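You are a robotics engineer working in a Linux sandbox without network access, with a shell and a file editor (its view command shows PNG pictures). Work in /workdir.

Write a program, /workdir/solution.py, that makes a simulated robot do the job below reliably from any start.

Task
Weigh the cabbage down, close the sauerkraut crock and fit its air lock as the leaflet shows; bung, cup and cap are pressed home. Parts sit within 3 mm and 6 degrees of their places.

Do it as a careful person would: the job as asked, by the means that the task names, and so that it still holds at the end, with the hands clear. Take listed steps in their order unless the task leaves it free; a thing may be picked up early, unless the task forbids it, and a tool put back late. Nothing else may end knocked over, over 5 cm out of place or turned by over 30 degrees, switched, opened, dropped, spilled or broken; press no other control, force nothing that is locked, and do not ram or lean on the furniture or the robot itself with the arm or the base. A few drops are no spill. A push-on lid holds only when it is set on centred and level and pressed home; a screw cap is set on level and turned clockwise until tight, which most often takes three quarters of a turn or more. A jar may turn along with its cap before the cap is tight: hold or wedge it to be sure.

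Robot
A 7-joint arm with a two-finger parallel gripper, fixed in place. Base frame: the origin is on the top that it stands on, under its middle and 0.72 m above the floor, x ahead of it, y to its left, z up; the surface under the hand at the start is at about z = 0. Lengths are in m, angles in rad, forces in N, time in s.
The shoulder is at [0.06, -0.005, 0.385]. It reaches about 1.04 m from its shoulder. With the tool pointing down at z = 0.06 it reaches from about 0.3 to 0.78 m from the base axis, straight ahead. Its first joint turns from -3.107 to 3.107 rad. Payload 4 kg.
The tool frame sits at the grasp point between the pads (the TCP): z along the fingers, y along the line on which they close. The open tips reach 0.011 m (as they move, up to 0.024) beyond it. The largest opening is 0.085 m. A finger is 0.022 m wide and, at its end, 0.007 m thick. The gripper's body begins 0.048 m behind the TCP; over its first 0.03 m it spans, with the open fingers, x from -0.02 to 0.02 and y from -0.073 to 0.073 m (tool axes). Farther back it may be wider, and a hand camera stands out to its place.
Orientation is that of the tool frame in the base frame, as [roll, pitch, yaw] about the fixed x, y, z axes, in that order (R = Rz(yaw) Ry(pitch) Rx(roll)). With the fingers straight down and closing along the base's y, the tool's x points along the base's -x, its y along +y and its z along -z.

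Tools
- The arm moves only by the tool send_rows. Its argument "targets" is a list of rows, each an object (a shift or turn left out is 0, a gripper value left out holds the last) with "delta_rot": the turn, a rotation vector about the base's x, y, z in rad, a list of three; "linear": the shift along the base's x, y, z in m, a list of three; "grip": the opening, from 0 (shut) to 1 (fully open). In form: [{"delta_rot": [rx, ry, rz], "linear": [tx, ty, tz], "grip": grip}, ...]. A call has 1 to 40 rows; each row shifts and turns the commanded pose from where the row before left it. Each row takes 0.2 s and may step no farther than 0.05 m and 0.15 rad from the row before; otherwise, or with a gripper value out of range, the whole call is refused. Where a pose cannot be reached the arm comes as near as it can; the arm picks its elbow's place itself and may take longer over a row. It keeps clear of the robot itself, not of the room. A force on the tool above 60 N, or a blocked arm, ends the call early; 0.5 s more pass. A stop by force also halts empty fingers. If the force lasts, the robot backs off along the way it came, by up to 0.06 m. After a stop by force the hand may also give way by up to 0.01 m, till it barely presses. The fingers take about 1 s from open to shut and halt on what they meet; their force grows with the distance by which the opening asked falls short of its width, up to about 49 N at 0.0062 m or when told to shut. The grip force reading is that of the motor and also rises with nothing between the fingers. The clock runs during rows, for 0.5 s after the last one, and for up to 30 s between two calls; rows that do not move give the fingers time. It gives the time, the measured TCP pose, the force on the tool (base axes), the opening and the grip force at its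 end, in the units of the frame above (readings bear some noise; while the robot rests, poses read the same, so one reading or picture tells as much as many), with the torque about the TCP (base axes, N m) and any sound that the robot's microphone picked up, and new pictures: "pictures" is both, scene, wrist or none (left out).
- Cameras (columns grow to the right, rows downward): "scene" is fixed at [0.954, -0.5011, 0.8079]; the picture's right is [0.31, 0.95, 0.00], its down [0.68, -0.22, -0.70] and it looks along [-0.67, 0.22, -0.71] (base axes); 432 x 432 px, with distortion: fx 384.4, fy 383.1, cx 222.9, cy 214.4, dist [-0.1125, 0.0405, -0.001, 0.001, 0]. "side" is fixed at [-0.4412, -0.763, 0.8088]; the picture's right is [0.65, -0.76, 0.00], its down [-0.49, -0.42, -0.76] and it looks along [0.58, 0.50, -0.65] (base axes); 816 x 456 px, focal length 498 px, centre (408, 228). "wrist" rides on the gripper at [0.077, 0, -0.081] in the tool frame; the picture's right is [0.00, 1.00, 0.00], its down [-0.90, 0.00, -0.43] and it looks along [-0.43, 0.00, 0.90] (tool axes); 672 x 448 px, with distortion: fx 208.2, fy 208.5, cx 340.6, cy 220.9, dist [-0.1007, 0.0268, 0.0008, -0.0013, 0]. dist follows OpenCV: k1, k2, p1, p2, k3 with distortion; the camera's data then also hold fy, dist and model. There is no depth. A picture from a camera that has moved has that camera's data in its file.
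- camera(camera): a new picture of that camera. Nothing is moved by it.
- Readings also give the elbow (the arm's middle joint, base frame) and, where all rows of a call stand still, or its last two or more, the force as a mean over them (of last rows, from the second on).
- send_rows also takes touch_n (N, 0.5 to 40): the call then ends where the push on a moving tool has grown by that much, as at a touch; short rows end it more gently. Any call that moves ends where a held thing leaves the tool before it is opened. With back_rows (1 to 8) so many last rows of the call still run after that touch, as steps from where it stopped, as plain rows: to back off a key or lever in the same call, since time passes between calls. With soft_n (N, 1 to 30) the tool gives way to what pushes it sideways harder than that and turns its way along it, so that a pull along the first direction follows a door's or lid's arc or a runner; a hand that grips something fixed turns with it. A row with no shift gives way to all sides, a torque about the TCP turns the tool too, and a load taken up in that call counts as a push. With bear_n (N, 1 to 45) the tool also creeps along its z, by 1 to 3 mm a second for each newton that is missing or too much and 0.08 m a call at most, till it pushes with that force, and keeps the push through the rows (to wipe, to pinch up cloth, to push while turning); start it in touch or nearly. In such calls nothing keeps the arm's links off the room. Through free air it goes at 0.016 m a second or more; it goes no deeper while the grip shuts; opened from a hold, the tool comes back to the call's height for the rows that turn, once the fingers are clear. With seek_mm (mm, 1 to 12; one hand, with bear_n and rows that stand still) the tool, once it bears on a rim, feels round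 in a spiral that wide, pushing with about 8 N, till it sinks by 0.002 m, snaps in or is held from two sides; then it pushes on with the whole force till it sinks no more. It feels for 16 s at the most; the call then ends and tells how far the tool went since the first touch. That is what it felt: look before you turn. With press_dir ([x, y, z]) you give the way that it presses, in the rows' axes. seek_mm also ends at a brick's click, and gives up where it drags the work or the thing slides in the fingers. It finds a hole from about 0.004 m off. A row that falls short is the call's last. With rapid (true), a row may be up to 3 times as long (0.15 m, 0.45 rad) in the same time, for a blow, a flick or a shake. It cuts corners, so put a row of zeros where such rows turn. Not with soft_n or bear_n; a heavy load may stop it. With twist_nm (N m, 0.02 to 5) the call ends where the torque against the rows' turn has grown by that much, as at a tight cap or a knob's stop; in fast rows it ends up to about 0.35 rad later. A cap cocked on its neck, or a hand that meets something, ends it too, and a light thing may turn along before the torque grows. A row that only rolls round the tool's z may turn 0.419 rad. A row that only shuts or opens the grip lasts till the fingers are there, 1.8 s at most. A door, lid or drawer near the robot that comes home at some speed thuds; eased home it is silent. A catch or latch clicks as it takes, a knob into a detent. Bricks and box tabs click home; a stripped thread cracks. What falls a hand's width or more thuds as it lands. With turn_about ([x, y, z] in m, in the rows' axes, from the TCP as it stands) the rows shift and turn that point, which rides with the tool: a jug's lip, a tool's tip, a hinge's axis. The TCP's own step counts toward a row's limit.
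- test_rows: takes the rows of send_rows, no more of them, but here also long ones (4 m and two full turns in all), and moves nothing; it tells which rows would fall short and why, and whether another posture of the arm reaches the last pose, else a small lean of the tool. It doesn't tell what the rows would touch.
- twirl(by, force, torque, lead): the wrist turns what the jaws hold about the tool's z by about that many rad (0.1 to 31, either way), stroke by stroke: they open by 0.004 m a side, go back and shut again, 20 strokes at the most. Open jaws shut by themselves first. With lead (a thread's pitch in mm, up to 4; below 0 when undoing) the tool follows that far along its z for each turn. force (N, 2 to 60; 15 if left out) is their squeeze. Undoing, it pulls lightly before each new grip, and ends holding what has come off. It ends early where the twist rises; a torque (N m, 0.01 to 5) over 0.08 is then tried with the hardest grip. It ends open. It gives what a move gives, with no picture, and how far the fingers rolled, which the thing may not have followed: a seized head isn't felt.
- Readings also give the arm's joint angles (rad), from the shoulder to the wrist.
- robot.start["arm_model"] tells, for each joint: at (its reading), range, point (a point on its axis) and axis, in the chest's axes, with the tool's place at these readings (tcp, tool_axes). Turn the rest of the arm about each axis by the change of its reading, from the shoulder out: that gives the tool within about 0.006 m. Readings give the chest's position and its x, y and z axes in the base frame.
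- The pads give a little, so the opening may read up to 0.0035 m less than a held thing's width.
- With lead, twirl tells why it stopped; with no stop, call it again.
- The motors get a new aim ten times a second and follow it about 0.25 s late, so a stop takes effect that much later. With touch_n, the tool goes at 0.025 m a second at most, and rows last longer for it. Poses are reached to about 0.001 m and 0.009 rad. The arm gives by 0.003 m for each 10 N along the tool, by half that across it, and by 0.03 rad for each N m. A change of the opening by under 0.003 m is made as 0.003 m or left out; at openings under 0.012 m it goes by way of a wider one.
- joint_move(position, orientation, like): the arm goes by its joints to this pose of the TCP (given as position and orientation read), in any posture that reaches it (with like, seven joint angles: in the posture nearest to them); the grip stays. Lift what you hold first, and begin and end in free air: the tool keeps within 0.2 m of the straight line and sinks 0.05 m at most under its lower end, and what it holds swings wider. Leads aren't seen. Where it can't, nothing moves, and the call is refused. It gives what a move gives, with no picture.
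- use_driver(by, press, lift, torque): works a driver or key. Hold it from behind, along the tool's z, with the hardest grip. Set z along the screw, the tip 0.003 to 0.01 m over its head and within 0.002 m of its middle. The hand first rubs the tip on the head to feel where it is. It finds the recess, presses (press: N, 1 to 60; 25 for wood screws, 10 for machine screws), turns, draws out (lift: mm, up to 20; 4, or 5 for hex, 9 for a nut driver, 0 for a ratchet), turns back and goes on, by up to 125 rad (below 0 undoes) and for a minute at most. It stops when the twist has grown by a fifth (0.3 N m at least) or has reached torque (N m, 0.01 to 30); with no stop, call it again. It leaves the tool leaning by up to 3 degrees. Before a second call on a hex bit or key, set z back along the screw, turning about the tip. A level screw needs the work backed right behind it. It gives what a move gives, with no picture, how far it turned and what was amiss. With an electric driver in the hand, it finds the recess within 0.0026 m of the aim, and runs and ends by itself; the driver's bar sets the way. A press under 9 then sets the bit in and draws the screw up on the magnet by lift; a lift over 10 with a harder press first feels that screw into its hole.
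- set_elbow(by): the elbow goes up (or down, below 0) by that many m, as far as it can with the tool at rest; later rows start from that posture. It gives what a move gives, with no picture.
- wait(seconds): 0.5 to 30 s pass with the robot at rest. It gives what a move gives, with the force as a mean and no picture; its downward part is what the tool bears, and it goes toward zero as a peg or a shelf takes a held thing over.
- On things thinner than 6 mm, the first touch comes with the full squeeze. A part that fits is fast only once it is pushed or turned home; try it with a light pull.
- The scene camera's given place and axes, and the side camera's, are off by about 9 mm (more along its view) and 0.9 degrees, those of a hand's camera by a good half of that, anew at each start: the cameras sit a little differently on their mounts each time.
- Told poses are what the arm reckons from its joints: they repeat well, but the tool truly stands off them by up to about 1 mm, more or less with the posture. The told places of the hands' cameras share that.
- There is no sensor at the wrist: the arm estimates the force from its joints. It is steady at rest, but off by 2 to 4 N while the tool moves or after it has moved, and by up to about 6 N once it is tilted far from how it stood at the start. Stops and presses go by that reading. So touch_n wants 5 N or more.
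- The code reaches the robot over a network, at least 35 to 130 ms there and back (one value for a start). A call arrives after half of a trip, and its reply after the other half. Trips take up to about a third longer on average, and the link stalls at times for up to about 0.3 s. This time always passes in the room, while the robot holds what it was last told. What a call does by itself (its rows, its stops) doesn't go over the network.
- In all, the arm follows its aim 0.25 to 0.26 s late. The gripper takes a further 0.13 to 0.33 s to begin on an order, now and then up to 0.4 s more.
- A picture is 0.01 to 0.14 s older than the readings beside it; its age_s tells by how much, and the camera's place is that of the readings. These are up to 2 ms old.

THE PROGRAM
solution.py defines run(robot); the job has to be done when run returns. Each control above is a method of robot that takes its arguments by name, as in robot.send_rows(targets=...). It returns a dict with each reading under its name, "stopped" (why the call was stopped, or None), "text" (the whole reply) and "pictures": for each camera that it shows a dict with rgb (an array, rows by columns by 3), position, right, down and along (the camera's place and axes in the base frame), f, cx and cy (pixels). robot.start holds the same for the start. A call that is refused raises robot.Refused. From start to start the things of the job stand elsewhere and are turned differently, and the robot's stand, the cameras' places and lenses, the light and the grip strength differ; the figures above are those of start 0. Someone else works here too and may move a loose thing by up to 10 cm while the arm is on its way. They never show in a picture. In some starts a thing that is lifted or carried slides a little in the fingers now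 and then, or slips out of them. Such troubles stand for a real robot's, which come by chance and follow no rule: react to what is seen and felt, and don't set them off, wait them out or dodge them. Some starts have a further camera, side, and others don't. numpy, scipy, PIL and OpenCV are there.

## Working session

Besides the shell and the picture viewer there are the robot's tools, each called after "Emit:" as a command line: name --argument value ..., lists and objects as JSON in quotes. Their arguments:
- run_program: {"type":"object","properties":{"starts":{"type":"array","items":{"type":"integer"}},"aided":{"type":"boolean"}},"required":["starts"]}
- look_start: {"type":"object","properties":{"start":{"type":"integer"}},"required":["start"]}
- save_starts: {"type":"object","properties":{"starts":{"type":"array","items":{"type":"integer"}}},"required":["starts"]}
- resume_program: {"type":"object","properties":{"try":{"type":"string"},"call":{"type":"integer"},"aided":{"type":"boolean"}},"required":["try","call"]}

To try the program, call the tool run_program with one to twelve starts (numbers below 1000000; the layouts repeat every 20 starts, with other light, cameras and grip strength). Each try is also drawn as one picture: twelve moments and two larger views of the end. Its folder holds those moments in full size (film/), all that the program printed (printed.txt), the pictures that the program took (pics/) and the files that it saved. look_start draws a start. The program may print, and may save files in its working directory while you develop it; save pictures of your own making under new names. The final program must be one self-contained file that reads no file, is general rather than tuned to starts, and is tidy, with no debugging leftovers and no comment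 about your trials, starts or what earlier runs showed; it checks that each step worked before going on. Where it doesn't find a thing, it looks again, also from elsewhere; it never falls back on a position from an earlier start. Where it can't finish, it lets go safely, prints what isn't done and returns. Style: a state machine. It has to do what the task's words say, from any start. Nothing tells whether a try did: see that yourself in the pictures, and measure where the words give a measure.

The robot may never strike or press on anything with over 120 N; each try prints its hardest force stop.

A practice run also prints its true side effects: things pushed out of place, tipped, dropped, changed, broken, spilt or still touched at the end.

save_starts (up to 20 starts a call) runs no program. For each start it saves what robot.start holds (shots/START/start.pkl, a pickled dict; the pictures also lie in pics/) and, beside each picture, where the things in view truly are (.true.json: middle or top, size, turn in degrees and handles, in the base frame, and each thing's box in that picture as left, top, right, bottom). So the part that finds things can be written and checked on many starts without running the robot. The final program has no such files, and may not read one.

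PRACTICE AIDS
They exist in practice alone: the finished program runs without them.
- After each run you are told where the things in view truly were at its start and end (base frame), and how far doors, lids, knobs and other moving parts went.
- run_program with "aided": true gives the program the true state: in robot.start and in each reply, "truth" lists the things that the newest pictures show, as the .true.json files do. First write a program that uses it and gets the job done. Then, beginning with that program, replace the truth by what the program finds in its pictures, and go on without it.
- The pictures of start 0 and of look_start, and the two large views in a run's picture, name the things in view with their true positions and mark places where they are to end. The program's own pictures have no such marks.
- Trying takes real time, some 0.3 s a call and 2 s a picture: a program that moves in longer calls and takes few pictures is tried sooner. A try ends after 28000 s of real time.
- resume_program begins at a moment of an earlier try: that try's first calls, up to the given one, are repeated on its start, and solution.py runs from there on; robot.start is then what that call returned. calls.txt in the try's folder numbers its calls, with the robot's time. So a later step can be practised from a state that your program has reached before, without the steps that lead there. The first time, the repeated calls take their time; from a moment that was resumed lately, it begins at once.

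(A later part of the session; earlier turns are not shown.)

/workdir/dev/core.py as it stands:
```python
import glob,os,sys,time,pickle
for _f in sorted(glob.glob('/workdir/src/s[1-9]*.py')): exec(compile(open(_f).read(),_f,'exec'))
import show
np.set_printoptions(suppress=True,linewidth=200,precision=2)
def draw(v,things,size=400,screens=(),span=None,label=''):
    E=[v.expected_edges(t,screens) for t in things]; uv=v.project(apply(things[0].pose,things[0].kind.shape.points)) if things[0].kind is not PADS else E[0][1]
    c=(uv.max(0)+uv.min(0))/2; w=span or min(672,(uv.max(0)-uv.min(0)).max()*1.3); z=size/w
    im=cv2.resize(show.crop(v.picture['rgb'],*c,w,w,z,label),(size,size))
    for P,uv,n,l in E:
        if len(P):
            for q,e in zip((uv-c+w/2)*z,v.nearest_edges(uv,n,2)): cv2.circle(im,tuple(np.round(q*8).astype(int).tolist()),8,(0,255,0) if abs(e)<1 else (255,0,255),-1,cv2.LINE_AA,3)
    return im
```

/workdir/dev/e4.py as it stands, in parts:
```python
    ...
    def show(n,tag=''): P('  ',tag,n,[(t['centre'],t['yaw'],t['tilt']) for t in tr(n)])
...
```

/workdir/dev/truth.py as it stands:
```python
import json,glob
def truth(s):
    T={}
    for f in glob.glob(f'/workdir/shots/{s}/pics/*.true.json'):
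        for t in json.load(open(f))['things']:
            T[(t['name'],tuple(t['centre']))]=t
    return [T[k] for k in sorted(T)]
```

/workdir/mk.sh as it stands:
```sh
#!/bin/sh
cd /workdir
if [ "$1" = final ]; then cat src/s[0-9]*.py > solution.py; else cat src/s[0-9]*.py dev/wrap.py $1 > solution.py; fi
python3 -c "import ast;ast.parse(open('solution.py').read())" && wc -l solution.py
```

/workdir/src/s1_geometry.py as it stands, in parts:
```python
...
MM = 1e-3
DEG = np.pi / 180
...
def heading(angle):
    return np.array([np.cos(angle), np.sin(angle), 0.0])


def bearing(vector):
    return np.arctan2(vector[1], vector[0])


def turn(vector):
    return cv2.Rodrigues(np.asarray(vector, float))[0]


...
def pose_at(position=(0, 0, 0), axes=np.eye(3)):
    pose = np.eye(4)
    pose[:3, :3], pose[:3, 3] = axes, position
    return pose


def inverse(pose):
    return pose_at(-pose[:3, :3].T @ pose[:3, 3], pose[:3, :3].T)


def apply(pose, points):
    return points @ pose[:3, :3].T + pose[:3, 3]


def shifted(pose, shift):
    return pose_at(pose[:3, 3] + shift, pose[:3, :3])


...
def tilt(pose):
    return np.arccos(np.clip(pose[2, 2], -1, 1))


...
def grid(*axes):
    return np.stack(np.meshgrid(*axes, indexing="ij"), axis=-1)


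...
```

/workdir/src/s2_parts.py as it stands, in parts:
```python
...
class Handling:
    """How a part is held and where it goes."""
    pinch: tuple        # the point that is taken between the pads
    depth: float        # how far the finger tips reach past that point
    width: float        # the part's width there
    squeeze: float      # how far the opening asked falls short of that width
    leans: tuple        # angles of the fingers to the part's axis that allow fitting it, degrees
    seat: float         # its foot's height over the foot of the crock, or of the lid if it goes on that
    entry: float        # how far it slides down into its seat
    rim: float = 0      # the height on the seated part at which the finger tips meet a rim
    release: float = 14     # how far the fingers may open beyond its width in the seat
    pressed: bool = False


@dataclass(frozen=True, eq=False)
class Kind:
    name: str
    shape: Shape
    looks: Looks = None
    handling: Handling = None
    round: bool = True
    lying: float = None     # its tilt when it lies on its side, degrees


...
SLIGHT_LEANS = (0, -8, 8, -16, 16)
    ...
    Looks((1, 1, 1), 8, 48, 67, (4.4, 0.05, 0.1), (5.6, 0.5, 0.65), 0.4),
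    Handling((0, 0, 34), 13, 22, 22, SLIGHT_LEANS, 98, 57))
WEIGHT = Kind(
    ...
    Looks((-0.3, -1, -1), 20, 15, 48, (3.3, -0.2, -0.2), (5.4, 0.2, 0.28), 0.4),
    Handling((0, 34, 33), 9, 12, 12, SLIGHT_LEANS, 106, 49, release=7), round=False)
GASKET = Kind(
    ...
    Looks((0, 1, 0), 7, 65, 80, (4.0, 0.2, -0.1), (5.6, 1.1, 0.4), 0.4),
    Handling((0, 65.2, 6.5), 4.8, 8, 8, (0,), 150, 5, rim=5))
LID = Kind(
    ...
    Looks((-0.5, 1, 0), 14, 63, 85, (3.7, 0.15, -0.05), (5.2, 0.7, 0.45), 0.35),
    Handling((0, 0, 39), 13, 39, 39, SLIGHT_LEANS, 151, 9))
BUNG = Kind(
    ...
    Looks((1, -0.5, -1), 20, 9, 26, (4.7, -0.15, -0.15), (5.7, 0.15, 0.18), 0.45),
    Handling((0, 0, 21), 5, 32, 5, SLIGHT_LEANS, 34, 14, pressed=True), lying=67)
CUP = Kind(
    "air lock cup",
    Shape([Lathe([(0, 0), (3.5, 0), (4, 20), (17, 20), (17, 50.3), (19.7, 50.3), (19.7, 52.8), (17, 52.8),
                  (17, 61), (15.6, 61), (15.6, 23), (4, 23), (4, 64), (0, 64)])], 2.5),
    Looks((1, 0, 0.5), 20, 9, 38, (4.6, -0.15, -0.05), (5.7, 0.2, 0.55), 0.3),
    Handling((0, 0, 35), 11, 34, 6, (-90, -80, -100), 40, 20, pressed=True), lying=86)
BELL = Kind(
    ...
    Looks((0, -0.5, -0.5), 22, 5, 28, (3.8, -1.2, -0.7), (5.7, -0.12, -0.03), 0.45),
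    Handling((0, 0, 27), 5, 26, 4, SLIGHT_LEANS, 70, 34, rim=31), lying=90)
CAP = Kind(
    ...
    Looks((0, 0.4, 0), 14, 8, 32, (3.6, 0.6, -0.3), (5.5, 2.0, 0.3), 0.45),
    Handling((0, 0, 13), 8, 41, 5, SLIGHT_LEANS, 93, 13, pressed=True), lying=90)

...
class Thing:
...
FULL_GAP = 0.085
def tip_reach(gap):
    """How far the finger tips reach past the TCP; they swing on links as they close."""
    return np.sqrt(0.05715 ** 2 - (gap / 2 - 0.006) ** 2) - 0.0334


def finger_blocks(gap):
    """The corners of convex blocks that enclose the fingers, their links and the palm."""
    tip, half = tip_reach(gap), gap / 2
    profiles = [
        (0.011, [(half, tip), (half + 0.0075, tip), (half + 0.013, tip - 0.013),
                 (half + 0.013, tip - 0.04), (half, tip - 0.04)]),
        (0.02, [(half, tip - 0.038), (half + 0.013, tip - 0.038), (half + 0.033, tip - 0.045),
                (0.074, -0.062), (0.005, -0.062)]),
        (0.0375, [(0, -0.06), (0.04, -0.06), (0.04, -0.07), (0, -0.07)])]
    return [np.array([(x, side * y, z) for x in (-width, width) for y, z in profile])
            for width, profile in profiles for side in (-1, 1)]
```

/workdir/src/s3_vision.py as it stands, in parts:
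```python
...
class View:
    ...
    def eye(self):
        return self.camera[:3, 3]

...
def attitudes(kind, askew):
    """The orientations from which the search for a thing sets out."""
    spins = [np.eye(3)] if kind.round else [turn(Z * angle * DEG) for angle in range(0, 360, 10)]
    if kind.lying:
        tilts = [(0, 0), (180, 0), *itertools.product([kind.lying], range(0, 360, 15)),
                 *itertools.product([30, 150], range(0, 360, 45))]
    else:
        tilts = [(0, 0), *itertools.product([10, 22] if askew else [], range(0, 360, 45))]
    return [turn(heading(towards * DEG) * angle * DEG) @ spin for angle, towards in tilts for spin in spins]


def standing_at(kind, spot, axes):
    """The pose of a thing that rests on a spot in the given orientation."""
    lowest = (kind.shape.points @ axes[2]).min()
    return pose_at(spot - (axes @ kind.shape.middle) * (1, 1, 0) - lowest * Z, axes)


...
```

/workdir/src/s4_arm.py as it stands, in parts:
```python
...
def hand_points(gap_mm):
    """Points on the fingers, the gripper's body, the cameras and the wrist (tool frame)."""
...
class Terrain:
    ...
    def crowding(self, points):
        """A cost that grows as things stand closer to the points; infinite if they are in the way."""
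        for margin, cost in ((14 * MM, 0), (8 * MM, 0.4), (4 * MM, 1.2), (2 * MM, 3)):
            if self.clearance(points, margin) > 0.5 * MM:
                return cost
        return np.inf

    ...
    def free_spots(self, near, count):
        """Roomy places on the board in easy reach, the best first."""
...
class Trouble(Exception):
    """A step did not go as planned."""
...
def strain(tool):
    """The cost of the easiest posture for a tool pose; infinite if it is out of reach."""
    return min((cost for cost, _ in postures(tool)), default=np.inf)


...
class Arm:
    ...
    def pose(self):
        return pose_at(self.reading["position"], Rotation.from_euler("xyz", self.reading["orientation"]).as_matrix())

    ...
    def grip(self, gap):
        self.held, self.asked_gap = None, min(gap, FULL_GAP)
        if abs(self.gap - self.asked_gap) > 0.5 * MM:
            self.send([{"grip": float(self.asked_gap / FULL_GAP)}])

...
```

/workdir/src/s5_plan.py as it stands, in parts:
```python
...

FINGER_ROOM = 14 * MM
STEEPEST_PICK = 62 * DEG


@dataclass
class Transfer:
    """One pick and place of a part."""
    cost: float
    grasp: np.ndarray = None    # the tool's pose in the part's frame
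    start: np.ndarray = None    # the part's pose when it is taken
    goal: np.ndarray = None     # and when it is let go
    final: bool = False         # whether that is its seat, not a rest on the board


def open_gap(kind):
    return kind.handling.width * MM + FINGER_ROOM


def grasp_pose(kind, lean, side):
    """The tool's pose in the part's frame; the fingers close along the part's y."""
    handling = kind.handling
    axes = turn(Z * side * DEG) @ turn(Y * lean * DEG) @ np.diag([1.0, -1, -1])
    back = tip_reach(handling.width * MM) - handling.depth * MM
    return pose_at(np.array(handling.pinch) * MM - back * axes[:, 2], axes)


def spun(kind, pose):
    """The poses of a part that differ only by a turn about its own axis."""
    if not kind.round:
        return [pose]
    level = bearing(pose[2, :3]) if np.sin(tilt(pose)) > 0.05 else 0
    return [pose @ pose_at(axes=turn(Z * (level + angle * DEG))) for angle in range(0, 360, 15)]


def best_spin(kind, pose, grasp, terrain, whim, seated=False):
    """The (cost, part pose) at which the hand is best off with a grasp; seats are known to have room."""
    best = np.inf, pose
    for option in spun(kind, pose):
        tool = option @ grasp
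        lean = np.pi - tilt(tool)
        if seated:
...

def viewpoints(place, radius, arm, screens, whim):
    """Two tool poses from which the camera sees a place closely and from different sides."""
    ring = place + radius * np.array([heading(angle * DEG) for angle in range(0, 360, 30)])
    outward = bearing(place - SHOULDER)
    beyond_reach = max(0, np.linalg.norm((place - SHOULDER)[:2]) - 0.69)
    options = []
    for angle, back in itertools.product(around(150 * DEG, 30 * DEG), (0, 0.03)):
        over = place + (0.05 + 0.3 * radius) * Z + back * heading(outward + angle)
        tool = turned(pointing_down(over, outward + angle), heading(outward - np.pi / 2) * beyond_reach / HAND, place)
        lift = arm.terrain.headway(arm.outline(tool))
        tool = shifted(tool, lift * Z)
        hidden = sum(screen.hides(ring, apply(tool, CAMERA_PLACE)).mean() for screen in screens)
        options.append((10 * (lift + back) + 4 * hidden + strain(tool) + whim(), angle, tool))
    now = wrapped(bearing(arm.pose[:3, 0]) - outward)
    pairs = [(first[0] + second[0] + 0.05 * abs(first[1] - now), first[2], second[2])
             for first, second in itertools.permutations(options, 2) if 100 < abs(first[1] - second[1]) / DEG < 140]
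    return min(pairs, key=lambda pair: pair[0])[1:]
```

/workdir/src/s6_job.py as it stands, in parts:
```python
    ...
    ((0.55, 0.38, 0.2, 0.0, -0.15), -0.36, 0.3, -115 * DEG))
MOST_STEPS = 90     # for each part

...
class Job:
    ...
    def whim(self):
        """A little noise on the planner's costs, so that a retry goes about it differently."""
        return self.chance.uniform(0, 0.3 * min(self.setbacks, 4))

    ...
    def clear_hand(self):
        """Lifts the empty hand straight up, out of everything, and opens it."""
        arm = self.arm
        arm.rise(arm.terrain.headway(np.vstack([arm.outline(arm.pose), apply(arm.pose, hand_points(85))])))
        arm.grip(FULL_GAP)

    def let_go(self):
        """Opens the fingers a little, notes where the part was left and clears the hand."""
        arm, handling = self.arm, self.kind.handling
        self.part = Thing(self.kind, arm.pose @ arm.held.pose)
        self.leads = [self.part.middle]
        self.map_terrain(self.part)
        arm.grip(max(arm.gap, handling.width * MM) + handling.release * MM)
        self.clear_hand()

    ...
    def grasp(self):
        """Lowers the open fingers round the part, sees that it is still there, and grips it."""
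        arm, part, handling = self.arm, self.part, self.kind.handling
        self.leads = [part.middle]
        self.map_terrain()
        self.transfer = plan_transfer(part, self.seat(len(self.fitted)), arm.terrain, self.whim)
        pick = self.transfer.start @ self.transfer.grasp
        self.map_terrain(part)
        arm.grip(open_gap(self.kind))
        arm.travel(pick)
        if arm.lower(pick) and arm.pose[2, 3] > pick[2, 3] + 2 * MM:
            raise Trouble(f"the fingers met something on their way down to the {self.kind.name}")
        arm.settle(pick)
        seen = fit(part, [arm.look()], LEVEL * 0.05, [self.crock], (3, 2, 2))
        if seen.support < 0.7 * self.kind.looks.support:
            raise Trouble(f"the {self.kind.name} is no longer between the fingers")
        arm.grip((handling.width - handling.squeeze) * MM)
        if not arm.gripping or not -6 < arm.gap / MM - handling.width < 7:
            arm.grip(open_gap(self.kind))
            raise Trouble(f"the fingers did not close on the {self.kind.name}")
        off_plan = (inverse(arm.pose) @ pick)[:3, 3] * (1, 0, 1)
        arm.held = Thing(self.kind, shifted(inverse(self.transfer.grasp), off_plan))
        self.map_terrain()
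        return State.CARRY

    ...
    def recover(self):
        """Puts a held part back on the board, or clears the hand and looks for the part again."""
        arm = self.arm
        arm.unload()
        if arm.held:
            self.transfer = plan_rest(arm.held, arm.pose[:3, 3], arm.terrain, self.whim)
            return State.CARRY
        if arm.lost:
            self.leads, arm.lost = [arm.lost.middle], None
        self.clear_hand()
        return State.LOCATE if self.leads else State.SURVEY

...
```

```bash
cd /workdir/dev; python3 -c "
from truth import truth
for s,n in ((8,'weight'),(9,'weight'),(10,'weight'),(10,'cup'),(11,'cup'),(19,'cup'),(17,'bung'),(7,'bung'),(2,'bell'),(11,'bell')):
    for t in truth(s):
        if t['name'].endswith(n) or t['name'].endswith('crock'): print(s,t['name'],t['centre'],t['yaw'],t['tilt'])
"
```

```text
8 half weight [-0.223, -0.407, 0.031] 2.0 0
8 half weight [0.002, -0.324, 0.031] 94.0 0
8 sauerkraut crock [0.155, -0.213, 0.09] 0.0 0
9 half weight [-0.11, -0.416, 0.031] 132.0 0
9 half weight [0.171, -0.356, 0.031] -175.0 0
9 sauerkraut crock [0.141, -0.221, 0.09] 0.0 0
10 half weight [-0.191, -0.454, 0.031] 167.0 0
10 half weight [0.175, -0.401, 0.031] 97.0 0
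10 sauerkraut crock [0.147, -0.222, 0.09] 0.0 0
10 air lock cup [0.451, -0.402, 0.03] -145.0 86
10 sauerkraut crock [0.147, -0.222, 0.09] 0.0 0
11 air lock cup [0.31, -0.162, 0.03] -40.0 86
11 sauerkraut crock [0.151, -0.235, 0.09] 0.0 0
19 air lock cup [0.533, -0.298, 0.03] -40.0 86
19 sauerkraut crock [0.191, -0.227, 0.09] 2.0 0
17 rubber bung [0.637, -0.383, 0.013] 112.0 180
17 sauerkraut crock [0.163, -0.224, 0.09] -2.0 0
7 rubber bung [0.608, -0.261, 0.013] -49.0 67
7 sauerkraut crock [0.153, -0.215, 0.09] -1.0 0
2 air lock bell [0.603, -0.362, 0.012] 92.0 88
2 sauerkraut crock [0.149, -0.236, 0.09] 1.0 0
11 air lock bell [0.618, -0.314, 0.012] 88.0 88
11 sauerkraut crock [0.151, -0.235, 0.09] 0.0 0
```

```bash
cd /workdir && cat > dev/ed.py <<'EOF'
def sub(path, old, new, count=1):
    import glob
    path=glob.glob(f'/workdir/src/{path}*.py')[0] if len(path)==2 else '/workdir/'+path
    s=open(path).read(); assert old in s, (path, old); open(path,'w').write(s.replace(old,new,count))
def between(path, start, end, new):
    import glob
    path=glob.glob(f'/workdir/src/{path}*.py')[0] if len(path)==2 else '/workdir/'+path
    s=open(path).read(); i=s.index(start); j=s.index(end,i+1) if end else len(s); open(path,'w').write(s[:i]+new+s[j:])
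EOF
cd dev; python3 - <<'EOF'
from ed import *
between('s2','    pinch: tuple ','@dataclass(frozen=True, eq=False)','''    pinch: tuple        # the point that is taken between the pads
    depth: float        # how far the finger tips reach past that point
    widths: dict        # the part's width there, by the side that the camera is on, degrees
    squeeze: float      # how far the opening asked falls short of that width
    leans: tuple        # angles of the fingers to the part's axis that allow fitting it, degrees
    seat: float         # its foot's height over the foot of the crock, or of the lid if it goes on that
    entry: float        # how far it slides down into its seat
    rim: float = 0      # the height on the seated part at which the finger tips meet a rim
    release: float = 14  # how much wider than the part the fingers may open in its seat
    pressed: bool = False


''')
sub('s2',"    lying: float = None     # its tilt when it lies on its side, degrees","    lying: tuple = ()   # its tilts when it lies on its side, degrees")
sub('s2','Handling((0, 0, 34), 13, 22, 22,','Handling((0, 0, 34), 13, {0: 22}, 9,')
sub('s2','Handling((0, 34, 33), 9, 12, 12, SLIGHT_LEANS, 106, 49, release=7), round=False)','Handling((0, 34, 33), 9, {0: 12, 90: 39, 180: 12, 270: 39}, 12, SLIGHT_LEANS, 106, 49, release=7),\n    round=False)')
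sub('s2','4.8, 8, 8,','4.8, {0: 8, 180: 8}, 8,')
sub('s2','13, 39, 39,','13, {0: 39}, 9,')
sub('s2','5, 32, 5,','5, {0: 32}, 5,')
sub('s2','11, 34, 6,','11, {0: 34}, 6,')
sub('s2','5, 26, 4,','5, {0: 26}, 4,')
sub('s2','8, 41, 5,','8, {0: 41}, 5,')
sub('s2','lying=67','lying=(67, 90)');sub('s2','lying=86','lying=(86,)');sub('s2','lying=90)','lying=(90,))',2)
sub('s2','(0.074, -0.062)','(0.064 + 0.12 * gap, -0.062)')
sub('s3','itertools.product([kind.lying], range','itertools.product(kind.lying, range')
between('s5','FINGER_ROOM','def viewpoints(','''FINGER_ROOM = 14 * MM
STEEPEST_PICK = 62 * DEG
COST_OF_A_REST = 2


@dataclass
class Transfer:
    """One pick and place of a part."""
    cost: float
    grasp: np.ndarray = None    # the tool's pose in the part's frame
    width: float = None         # the part's width between the pads
    start: np.ndarray = None    # the part's pose when it is taken
    goal: np.ndarray = None     # and when it is let go
    final: bool = False         # whether that is its seat, not a rest on the board


def grasp_of(kind, lean, side):
    """The tool's pose in the part's frame, and the part's width between the pads."""
    handling = kind.handling
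    width, depth, pinch = handling.widths[side] * MM, handling.depth * MM, np.array(handling.pinch) * MM
    axes = turn(Z * side * DEG) @ turn(Y * lean * DEG) @ np.diag([1.0, -1, -1])
    if abs(lean) > 100:     # the part may be standing on its head
        pinch[2] = min(pinch[2], kind.shape.height - 2 * MM - np.abs(axes[2]) @ (11 * MM, 0, depth))
    return pose_at(pinch - (tip_reach(width) - depth) * axes[:, 2], axes), width


def spun(kind, pose):
    """The poses of a part that differ only by a turn about its own axis."""
    if not kind.round:
        return [pose]
    level = bearing(pose[2, :3]) if np.sin(tilt(pose)) > 0.05 else 0
    return [pose @ pose_at(axes=turn(Z * (level + angle * DEG))) for angle in range(0, 360, 15)]


def best_spin(kind, pose, grasp, width, terrain, whim, seated=False):
    """The (cost, part pose) at which the hand is best off with a grasp; seats have room for the fingers."""
    points = hand_points(round((width + FINGER_ROOM) / MM))
    if seated:
        points = points[points[:, 2] < -0.065]
    best = np.inf, pose
    for option in spun(kind, pose):
        tool = option @ grasp
        lean = 0 if seated else np.pi - tilt(tool)
        if lean < STEEPEST_PICK:
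            cost = lean ** 2 + 2 * abs(tool[2, 1]) + terrain.crowding(apply(tool, points)) + whim()
            if cost < best[0]:
                cost += (strain(tool) + strain(shifted(tool, 0.08 * Z))) / 2
                best = min(best, (cost, option), key=lambda pair: pair[0])
    return best


def rests(kind, spot):
    """The poses in which a part can be left on the board at a spot."""
    tilts = [] if kind is CUP else [np.eye(3)]
    tilts += [turn(heading(towards * DEG) * angle * DEG) for angle in kind.lying for towards in range(0, 360, 45)]
    if not kind.round:
        tilts += [turn(Z * angle * DEG) for angle in (90, 180, 270)]
    return [standing_at(kind, spot, axes) for axes in tilts]


def plan_transfer(part, seat, terrain, whim):
    """The way straight to the seat or else the first of up to two rests that turn the part over."""
    kind = part.kind
    fitting = list(itertools.product(kind.handling.leans, kind.handling.widths))
    turning = fitting + [(lean, 0) for lean in range(-170, 181, 10)
                         if kind.lying and (kind is not CUP or abs(lean) >= 80)]
    poses = [part.pose, seat]

    @cache
    def stance(index, hold):
        return best_spin(kind, poses[index], *grasp_of(kind, *hold), terrain, whim, seated=index == 1)

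    @cache
    def transfer(start, end):
        costs = {hold: stance(start, hold)[0] + stance(end, hold)[0] + 0.4 * (hold[1] % 180 > 0)
                 for hold in (fitting if end == 1 else turning) if stance(start, hold)[0] < np.inf}
        if not costs:
            return Transfer(np.inf)
        hold = min(costs, key=costs.get)
        return Transfer(costs[hold], *grasp_of(kind, *hold), stance(start, hold)[1], stance(end, hold)[1], end == 1)

    least, best = transfer(0, 1).cost, transfer(0, 1)
    for spot in terrain.free_spots(part.middle, 2) if least > COST_OF_A_REST else ():
        stops = range(len(poses), len(poses) + len(rests(kind, spot)))
        poses += rests(kind, spot)
        finish = {stop: transfer(stop, 1).cost for stop in stops}
        for stop in stops:
            onward = min(finish[stop], *(COST_OF_A_REST + transfer(stop, other).cost + finish[other] for other in stops))
            cost = transfer(0, stop).cost + COST_OF_A_REST + onward
            if cost < least:
                least, best = cost, transfer(0, stop)
    if least == np.inf:
        raise Trouble(f"there is no way to take hold of the {kind.name} as it lies")
    return best


def plan_rest(arm, whim):
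    """The way to put the held part down on the board."""
    kind, grasp = arm.held.kind, inverse(arm.held.pose)
    for spot in arm.terrain.free_spots(arm.pose[:3, 3], 3):
        cost, goal = min((best_spin(kind, rest, grasp, arm.gap, arm.terrain, whim) for rest in rests(kind, spot)),
                         key=lambda pair: pair[0])
        if cost < np.inf:
            return goal
    raise Trouble(f"there is no room to put the {kind.name} down")


''')
sub('s5','"""The way to put the held part down on the board."""','"""A pose in which the held part can be put down on the board."""')
sub('s6','''        arm, handling = self.arm, self.kind.handling
        self.part = Thing(self.kind, arm.pose @ arm.held.pose)''','''        arm = self.arm
        self.part = Thing(self.kind, arm.pose @ arm.held.pose)''')
sub('s6','max(arm.gap, handling.width * MM) + handling.release * MM','max(arm.gap, self.transfer.width) + self.kind.handling.release * MM')
sub('s6','''        pick = self.transfer.start @ self.transfer.grasp
''','''        pick, width = self.transfer.start @ self.transfer.grasp, self.transfer.width
''')
sub('s6','arm.grip(open_gap(self.kind))','arm.grip(width + FINGER_ROOM)',2)
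sub('s6','arm.grip((handling.width - handling.squeeze) * MM)','arm.grip(width - self.kind.handling.squeeze * MM)')
sub('s6','arm, part, handling = self.arm, self.part, self.kind.handling','arm, part = self.arm, self.part')
sub('s6','not -6 < arm.gap / MM - handling.width < 7','abs(arm.gap - width) > 6 * MM')
sub('s6','self.transfer = plan_rest(arm.held, arm.pose[:3, 3], arm.terrain, self.whim)','self.transfer.goal, self.transfer.final = plan_rest(arm, self.whim), False',2)
sub('s4','None, min(gap, FULL_GAP)','None, np.clip(gap, 0, FULL_GAP)')
EOF
python3 t4.py 0 2 4 7 8 9 10 11 17 19; python3 -c "
import cv2,show
show.grid([cv2.resize(cv2.imread(f'../shots/{s}/pics/000_scene.png')[110:400,100:390],(435,435),interpolation=cv2.INTER_CUBIC) for s in (19,11,9)],3)"
```

```text
0 disc 0.0 L8 | weight 0.2 L16 | weight 0.1 L0 | gasket 0.0 L0 | lid 0.0 L0 | bung 0.0 L0 | cup 0.7 L6/80 az-149 cam1 | bell 0.0 L0 | cap 0.0 L0
2 disc 0.0 L0 | weight 0.2 L8 | weight 0.1 L0 | gasket 0.0 L0 | lid 0.0 L0 | bung 0.0 L0 | cup 0.8 L6/80 az-149 cam1 | bell 0.0REST L2/0 az90 cam0 2s | cap 0.0 L0
4 disc 0.0 L0 | weight 0.4 L8 | weight 0.1 L0 | gasket 0.0 L0 | lid 0.0 L8 | bung 0.0 L0 | cup 0.6 L4/80 az14 cam1 | bell 0.0 L0 | cap 0.1 L13
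7 disc 0.1 L8 | weight 0.5 L8 | weight 0.1 L0 | gasket 0.0 L0 | lid 0.0 L8 | bung 1.4REST L29/40 az-45 cam-1 4s | cup 0.6 L6/80 az14 cam1 | bell 0.0 L0 | cap 0.0 L0
8 disc 0.0 L8 | weight 0.8 L8 | weight 0.0 L0 | gasket 0.0 L0 | lid 0.0 L8 | bung 0.0 L0 | cup 0.7 L6/80 az15 cam1 | bell 0.0 L0 | cap 0.0 L8
9 disc 0.0 L8 | weight 0.5REST L0/0 az-180 cam0 | weight 0.1 L0 | gasket 0.0 L0 | lid 0.0 L0 | bung 0.0 L0 | cup 0.7 L6/80 az-150 cam1 | bell 0.0 L0 | cap 0.0 L0
10 disc 0.0 L8 | weight 0.5 L8 | weight 0.1 L0 | gasket 0.0 L0 | lid 0.0 L8 | bung 0.0 L8 | cup 0.1REST L4/4 az45 cam-0 | bell 0.0 L0 | cap 0.0 L0
11 disc 0.0 L8 | weight 0.4 L8 | weight 0.1 L0 | gasket 0.0 L0 | lid 0.0 L0 | bung 0.0 L0 | cup 0.5REST L14/14 az0 cam-0 | bell 0.0REST L2/0 az90 cam0 2s | cap 0.0 L0
17 disc 0.0 L8 | weight 0.1 L8 | weight 0.1 L0 | gasket 0.0 L0 | lid 0.0 L8 | bung 1.6REST L50/40 az-90 cam-1 5s | cup 0.6 L6/80 az13 cam1 | bell 0.0 L0 | cap 0.0 L0
19 disc 0.0 L8 | weight 0.1 L0 | weight 0.1 L0 | gasket 0.0 L0 | lid 0.0 L8 | bung 0.0 L0 | air lock cup FAIL | bell 0.0 L0 | cap 0.0 L0
```

View /workdir/v/a.png

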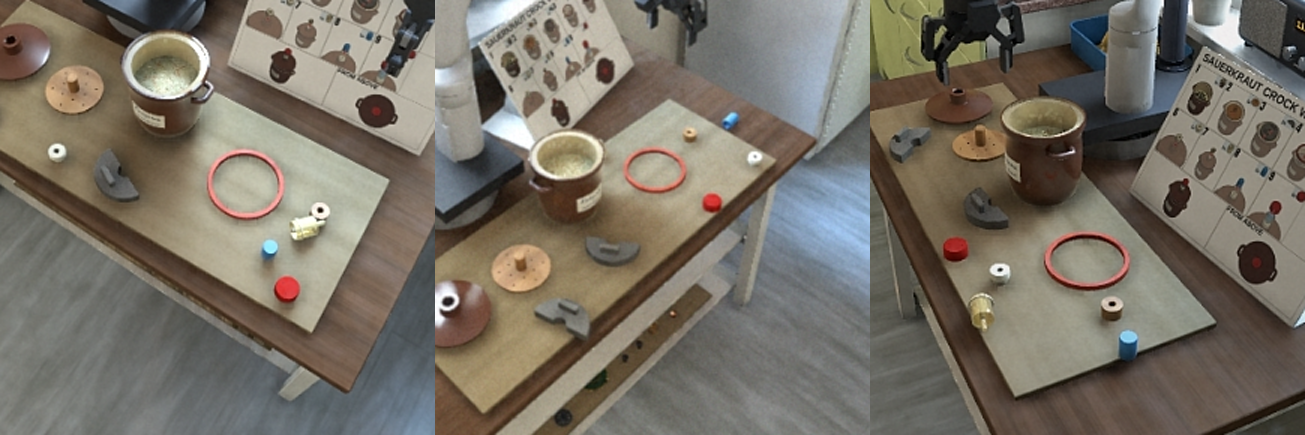

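```bash
cd /workdir && sed -i 's/^MOST_STEPS = 90 /MOST_STEPS = 90 /' src/s6_job.py && echo "MOST_STEPS = 26" > dev/short.py && ./mk.sh dev/short.py
```

```text
1595 solution.py
```

Emit:
run_program --starts '[3]' --aided true

```text
start 3: the program ran to its end; ended at 693 s after 367 calls; force stops 0; side effects: none; picture: runs/006_start3/film.png
truly, at the start (base frame, m): sauerkraut crock middle [0.158, -0.217, 0.09], turned 0.0 degrees; pressing disc middle [0.01, -0.397, 0.035], turned 64.0 degrees; half weight middle [0.195, -0.432, 0.031], turned -76.0 degrees; half weight middle [-0.164, -0.447, 0.031], turned 10.0 degrees; rubber gasket middle [0.376, -0.223, 0.017], turned -67.0 degrees; crock lid middle [-0.189, -0.26, 0.036], turned 0.0 degrees; air lock bell middle [0.414, -0.361, 0.03], turned -115.0 degrees; rubber bung middle [0.341, -0.407, 0.025], turned -15.0 degrees; air lock cup middle [0.477, -0.434, 0.03], turned -33.0 degrees; air lock cap middle [0.529, -0.335, 0.022], turned -30.0 degrees; crock board middle [0.158, -0.292, 0.017], turned 0.0 degrees
truly, at the end (base frame, m): sauerkraut crock middle [0.159, -0.218, 0.09], turned -2.0 degrees; pressing disc middle [0.158, -0.218, 0.133], turned 91.0 degrees; half weight middle [0.16, -0.189, 0.137], turned -2.0 degrees; half weight middle [0.158, -0.248, 0.137], turned 179.0 degrees; rubber gasket middle [0.158, -0.217, 0.167], turned -66.0 degrees; crock lid middle [0.159, -0.217, 0.187], turned 120.0 degrees; air lock bell middle [0.159, -0.216, 0.252], turned -131.0 degrees; rubber bung middle [0.159, -0.217, 0.21], turned 97.0 degrees; air lock cup middle [0.159, -0.217, 0.235], turned -75.0 degrees; air lock cap middle [0.159, -0.217, 0.266], turned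 -60.0 degrees; crock board middle [0.158, -0.292, 0.017], turned 0.0 degrees
truly, parts that move: microwave timer dial turns from 0 (shut) to 300 (open) degrees: 0 at the start, 0 to 0 on the way, 0 at the end; microwave power dial turns from 0 (shut) to 180 (open) degrees: 180 at the start, 180 to 180 on the way, 180 at the end; radio volume knob turns from 0 (shut) to 270 (open) degrees: 0 at the start, 0 to 0 on the way, 0 at the end; radio tuning knob turns from 0 (shut) to 270 (open) degrees: 0 at the start, 0 to 0 on the way, 0 at the end
inspect: the lid is off its place
carry: the bung slipped out of the fingers
grasp: the fingers did not close on the bung
The crock is closed and its air lock is fitted.
```

```bash
cd /workdir && grep -v '^  #' runs/006_start3/log.txt | grep -v '^ ->' | cut -c1-210
```

```text
== SURVEY pressing disc
 mount [ 0.2  6.6 11.4] [ 5.6 -0.8 -4.2]
 survey crock [ 158.8 -217.3   89.4] T0.0 y179.7 s0.78 e4977 ERR [ 0.8 -0.3 -0.6] T0 y0.0
 survey board [ 158.1 -290.9    6. ] T0.0 y-0.2 s0.74 e2293 ERR [  0.1   1.1 -11. ] T0 y0.0
 survey disc [  11.5 -397.6   34.3] T0.0 y0.0 s0.87 e767 ERR [ 1.5 -0.6 -0.7] T0 y64.0
 survey weight [ 196.3 -431.1   29.3] T0.0 y-75.9 s0.83 e798 ERR [ 1.3  0.9 -1.7] T0 y-76.0
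 survey weight [-162.3 -447.6   30. ] T0.0 y10.4 s0.79 e669 ERR [ 1.7 -0.6 -1. ] T0 y10.0
 survey gasket [ 377.5 -221.9   17. ] T0.0 y-0.0 s0.95 e1379 ERR [1.5 1.1 0. ] T0 y-67.0
 survey lid [-187.9 -260.8   35.8] T0.0 y-0.0 s0.84 e914 ERR [ 1.1 -0.8 -0.2] T0 y0.0
 survey bung [ 342.9 -405.4   24.3] T0.8 y0.0 s0.76 e209 ERR [ 1.9  1.6 -0.7] T0 y-15.0
 survey cup [ 478.9 -431.9   29.5] T87.6 y-29.9 s0.50 e163 ERR [ 1.9  2.1 -0.5] T86 y-33.0
 survey bell [ 415.9 -359.5   30.2] T1.1 y0.0 s0.76 e165 ERR [1.9 1.5 0.2] T0 y-115.0
 survey cap [ 529.9 -333.5   21.6] T3.9 y0.0 s0.85 e240 ERR [ 0.9  1.5 -0.4] T0 y-30.0
 survey stand [ 504.1 -263.8   22.6] T0.0 y0.0 s0.79 e205
== LOCATE pressing disc
 located disc [  10.5 -397.6   35.1] T0.0 y-0.0 s0.86 e968 ERR [ 0.5 -0.6  0.1] T0 y64.0
== GRASP pressing disc
 plan cost 0.02 final True hold 8 lean at goal 8
== CARRY pressing disc
 inhand disc [ 158.5 -216.6  210.5] T1.0 y-60.1 s0.80 e449 ERR [0.5 0.4 0.5] T0 y93.0 | moved [-0.1  0.2 -0.3] [-0.1 -0.9  0. ] | plan  [0.6 0.5 0.2] T0 y93.0
== INSERT pressing disc
== INSPECT pressing disc
 inspected disc [ 158.9 -217.1  132.5] T0.2 y-60.4 s0.76 e651 ERR [ 0.9 -0.1 -0.5] T0 y93.0 | base crock [ 159.1 -217.3   89.3] T0.0 y179.7 s0.78 e4977 ERR [ 1.1 -0.3 -0.7] T0 y0.0
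== LOCATE half weight
 located weight [ 195.6 -431.6   29.9] T0.0 y-76.1 s0.81 e1019 ERR [ 0.6  0.4 -1.1] T0 y-76.0
== GRASP half weight
 plan cost 0.05 final True hold 8 lean at goal 8
== CARRY half weight
 inhand weight [ 159.7 -188.4  206.1] T1.5 y-0.4 s0.65 e255 ERR [-0.3  0.6 -1.9] T0 y0.0 | moved [-0.2 -0.2  0.2] [ 0.  -1.3 -0.1] | plan  [-0.   0.4 -1.8] T0 y0.0
== INSERT half weight
== INSPECT half weight
 inspected weight [ 159.4 -187.6  135.3] T1.5 y-0.3 s0.76 e685 ERR [ 0.4  0.4 -1.7] T0 y0.0 | base crock [ 159.2 -217.4   89.5] T0.0 y179.7 s0.78 e4977 ERR [ 1.2 -0.4 -0.5] T0 y0.0
== LOCATE half weight
 located weight [-163.7 -447.3   30.2] T0.0 y10.6 s0.73 e789 ERR [ 0.3 -0.3 -0.8] T0 y10.0
== GRASP half weight
 plan cost 0.05 final True hold 0 lean at goal 0
== CARRY half weight
 inhand weight [ 158.8 -245.7  205.1] T0.7 y179.3 s0.72 e296 ERR [-0.2  0.3  0.1] T0 y180.0 | moved [-0.7 -0.   1.4] [ 0.   0.7 -0. ] | plan  [0.6 0.3 1.5] T0 y180.0
== INSERT half weight
== INSPECT half weight
 inspected weight [ 158.9 -246.   135.8] T1.4 y-179.7 s0.74 e643 ERR [ 0.9  1.  -1.2] T0 y-180.0 | base crock [ 159.1 -217.1   89.4] T0.0 y179.7 s0.78 e4977 ERR [ 1.1 -0.1 -0.6] T0 y0.0
== LOCATE gasket
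 located gasket [ 376.8 -222.    16.4] T0.0 y-0.0 s0.80 e1966 ERR [ 0.8  1.  -0.6] T0 y-67.0
== GRASP gasket
 plan cost 0.00 final True hold 0 lean at goal 0
== CARRY gasket
 inhand gasket [ 159.5 -216.4  192.9] T0.6 y-45.4 s0.60 e557 ERR [ 0.5 -0.4 -0.1] T0 y-68.0 | moved [ 0.4 -0.1 -0.3] [-0.  -0.7 -0. ] | plan  [ 0.1 -0.2 -0.4] T0 y-68.0
== INSERT gasket
== INSPECT gasket
 inspected gasket [ 159.7 -215.8  167.2] T0.9 y179.7 s0.71 e1610 ERR [-0.3  0.2  0.2] T0 y-68.0 | base crock [ 159.  -217.2   89.4] T0.0 y179.7 s0.78 e4977 ERR [ 1.  -0.2 -0.6] T0 y0.0
== LOCATE lid
 located lid [-188.8 -260.1   35.8] T0.0 y-0.0 s0.82 e1382 ERR [ 0.2 -0.1 -0.2] T0 y0.0
== GRASP lid
 plan cost 0.02 final True hold 8 lean at goal 8
== CARRY lid
 inhand lid [ 159.6 -217.1  216.4] T0.1 y-60.3 s0.80 e681 ERR [0.6 0.9 0.4] T0 y74.0 | moved [ 0.   0.2 -0.8] [-0.2 -0.1  0. ] | plan  [ 0.7  1.1 -0.4] T0 y74.0
== INSERT lid
== INSPECT lid
!! inspect: the lid is off its place
 inspected lid [ 156.6 -218.6  186.9] T0.1 y-57.7 s0.83 e1462 ERR [ 0.6  0.4 -0.1] T0 y77.0 | base crock [ 159.  -217.2   89.4] T0.0 y179.7 s0.78 e4977 ERR [ 0.   0.8 -0.6] T0 y-2.0
== GRASP lid
 plan cost 0.05 final True hold 0 lean at goal 0
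== CARRY lid
 inhand lid [ 158.7 -217.6  216.7] T0.4 y-75.6 s0.79 e669 ERR [ 0.7  0.4 -0.3] T1 y119.0 | moved [ 0.   0.  -0.1] [-0.1 -0.1 -0. ] | plan  [ 0.8  0.4 -0.4] T1 y119.0
== INSERT lid
== INSPECT lid
 inspected lid [ 159.2 -217.2  186.9] T0.1 y179.7 s0.81 e1425 ERR [ 0.2  0.8 -0.1] T0 y120.0 | base lid [ 159.2 -217.2  186.9] T0.0 y179.7 s0.00 e0 ERR [ 0.2  0.8 -0.1] T0 y120.0
== LOCATE bung
 located bung [ 341.4 -405.9   24.5] T0.0 y0.0 s0.81 e375 ERR [ 0.4  1.1 -0.5] T0 y-15.0
== GRASP bung
 plan cost 0.00 final True hold 0 lean at goal 0
== CARRY bung
!! carry: the bung slipped out of the fingers
== RECOVER bung
== LOCATE bung
== LOCATE bung
 located bung [ 336.7 -400.    24.1] T0.0 y0.0 s0.73 e311 ERR [ 0.7  1.  -0.9] T0 y-14.0
== GRASP bung
!! grasp: the fingers did not close on the bung
 plan cost 0.04 final True hold 0 lean at goal 0
== RECOVER bung
== LOCATE bung
 located bung [ 336.8 -400.    24.2] T0.0 y-0.0 s0.79 e358 ERR [ 0.8  1.  -0.8] T0 y-14.0
== GRASP bung
 plan cost 0.15 final True hold 0 lean at goal 0
== CARRY bung
 inhand bung [ 158.8 -216.8  242.4] T0.8 y29.1 s0.54 e84 ERR [-1.2 -0.8 -2.6] T1 y91.0 | moved [-0.5 -0.   1.7] [ 0.   0.7 -0. ] | plan  [-0.7 -0.6 -1. ] T1 y91.0
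== INSERT bung
== PRESS bung
== INSPECT bung
 inspected bung [ 159.7 -217.2  210.1] T0.0 y179.7 s0.00 e0 ERR [ 0.7 -0.2  0.1] T0 y97.0 | base lid [ 159.7 -217.2  187.1] T0.0 y179.7 s0.00 e0 ERR [ 0.7 -0.2  0.1] T0 y120.0
== LOCATE air lock cup
 located cup [ 477.7 -432.7   30.2] T87.4 y-30.6 s0.67 e542 ERR [0.7 1.3 0.2] T86 y-33.0
== GRASP air lock cup
 plan cost 0.67 final True hold 80 lean at goal 80
== CARRY air lock cup
 inhand cup [ 158.7 -217.4  293.1] T0.5 y-165.6 s0.66 e356 ERR [-0.3  0.6 -1.9] T1 y-74.0 | moved [-0.3 -0.2  0.7] [-0.   0.7 -0.1] | plan  [ 0.3  0.9 -1.5] T1 y-74.0
== INSERT air lock cup
== PRESS air lock cup
== INSPECT air lock cup
 inspected cup [ 160.  -217.1  234.7] T0.0 y179.7 s0.00 e0 ERR [ 1.   0.9 -0.3] T0 y-75.0 | base lid [ 160.  -217.1  186.7] T0.0 y179.7 s0.00 e0 ERR [ 1.   0.9 -0.3] T0 y120.0
== LOCATE air lock bell
 located bell [ 415.  -360.6   29.2] T0.0 y0.0 s0.57 e149 ERR [ 1.   0.4 -0.8] T0 y-115.0
== GRASP air lock bell
 plan cost 0.00 final True hold 0 lean at goal 0
== CARRY air lock bell
 inhand bell [ 159.1 -215.5  304.5] T1.1 y-60.4 s0.83 e139 ERR [-0.9  2.5 -2.5] T0 y-130.0 | moved [-1.9  0.1  0.3] [-0.  1.  0.] | plan  [ 0.1  0.9 -2.2] T0 y-130.0
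== INSERT air lock bell
== INSPECT air lock bell
 inspected bell [ 159.2 -216.7  251.8] T3.3 y179.6 s0.61 e122 ERR [ 0.2  0.3 -0.2] T0 y-131.0 | base lid [ 160.1 -217.3  186.7] T0.0 y179.7 s0.00 e0 ERR [ 1.1  0.7 -0.3] T0 y120.0
== LOCATE air lock cap
 located cap [ 529.1 -334.1   21.6] T0.0 y-0.0 s0.78 e349 ERR [ 0.1  0.9 -0.4] T0 y-30.0
== GRASP air lock cap
 plan cost 0.00 final True hold 0 lean at goal 0
== CARRY air lock cap
 inhand cap [ 159.3 -217.1  299.8] T1.2 y-60.3 s0.87 e225 ERR [ 0.3  0.9 -1.2] T0 y-60.0 | moved [-0.2  0.   0.2] [ 0.   1.3 -0. ] | plan  [ 0.5  0.7 -1. ] T0 y-60.0
== INSERT air lock cap
== INSPECT air lock cap
 inspected cap [ 159.6 -216.3  265.8] T0.0 y179.7 s0.00 e0 ERR [ 0.6  0.7 -0.2] T0 y-60.0 | base lid [ 159.6 -216.3  186.8] T0.0 y179.7 s0.00 e0 ERR [ 0.6  0.7 -0.2] T0 y120.0
== LEAVE air lock cap
!! The crock is closed and its air lock is fitted.
```

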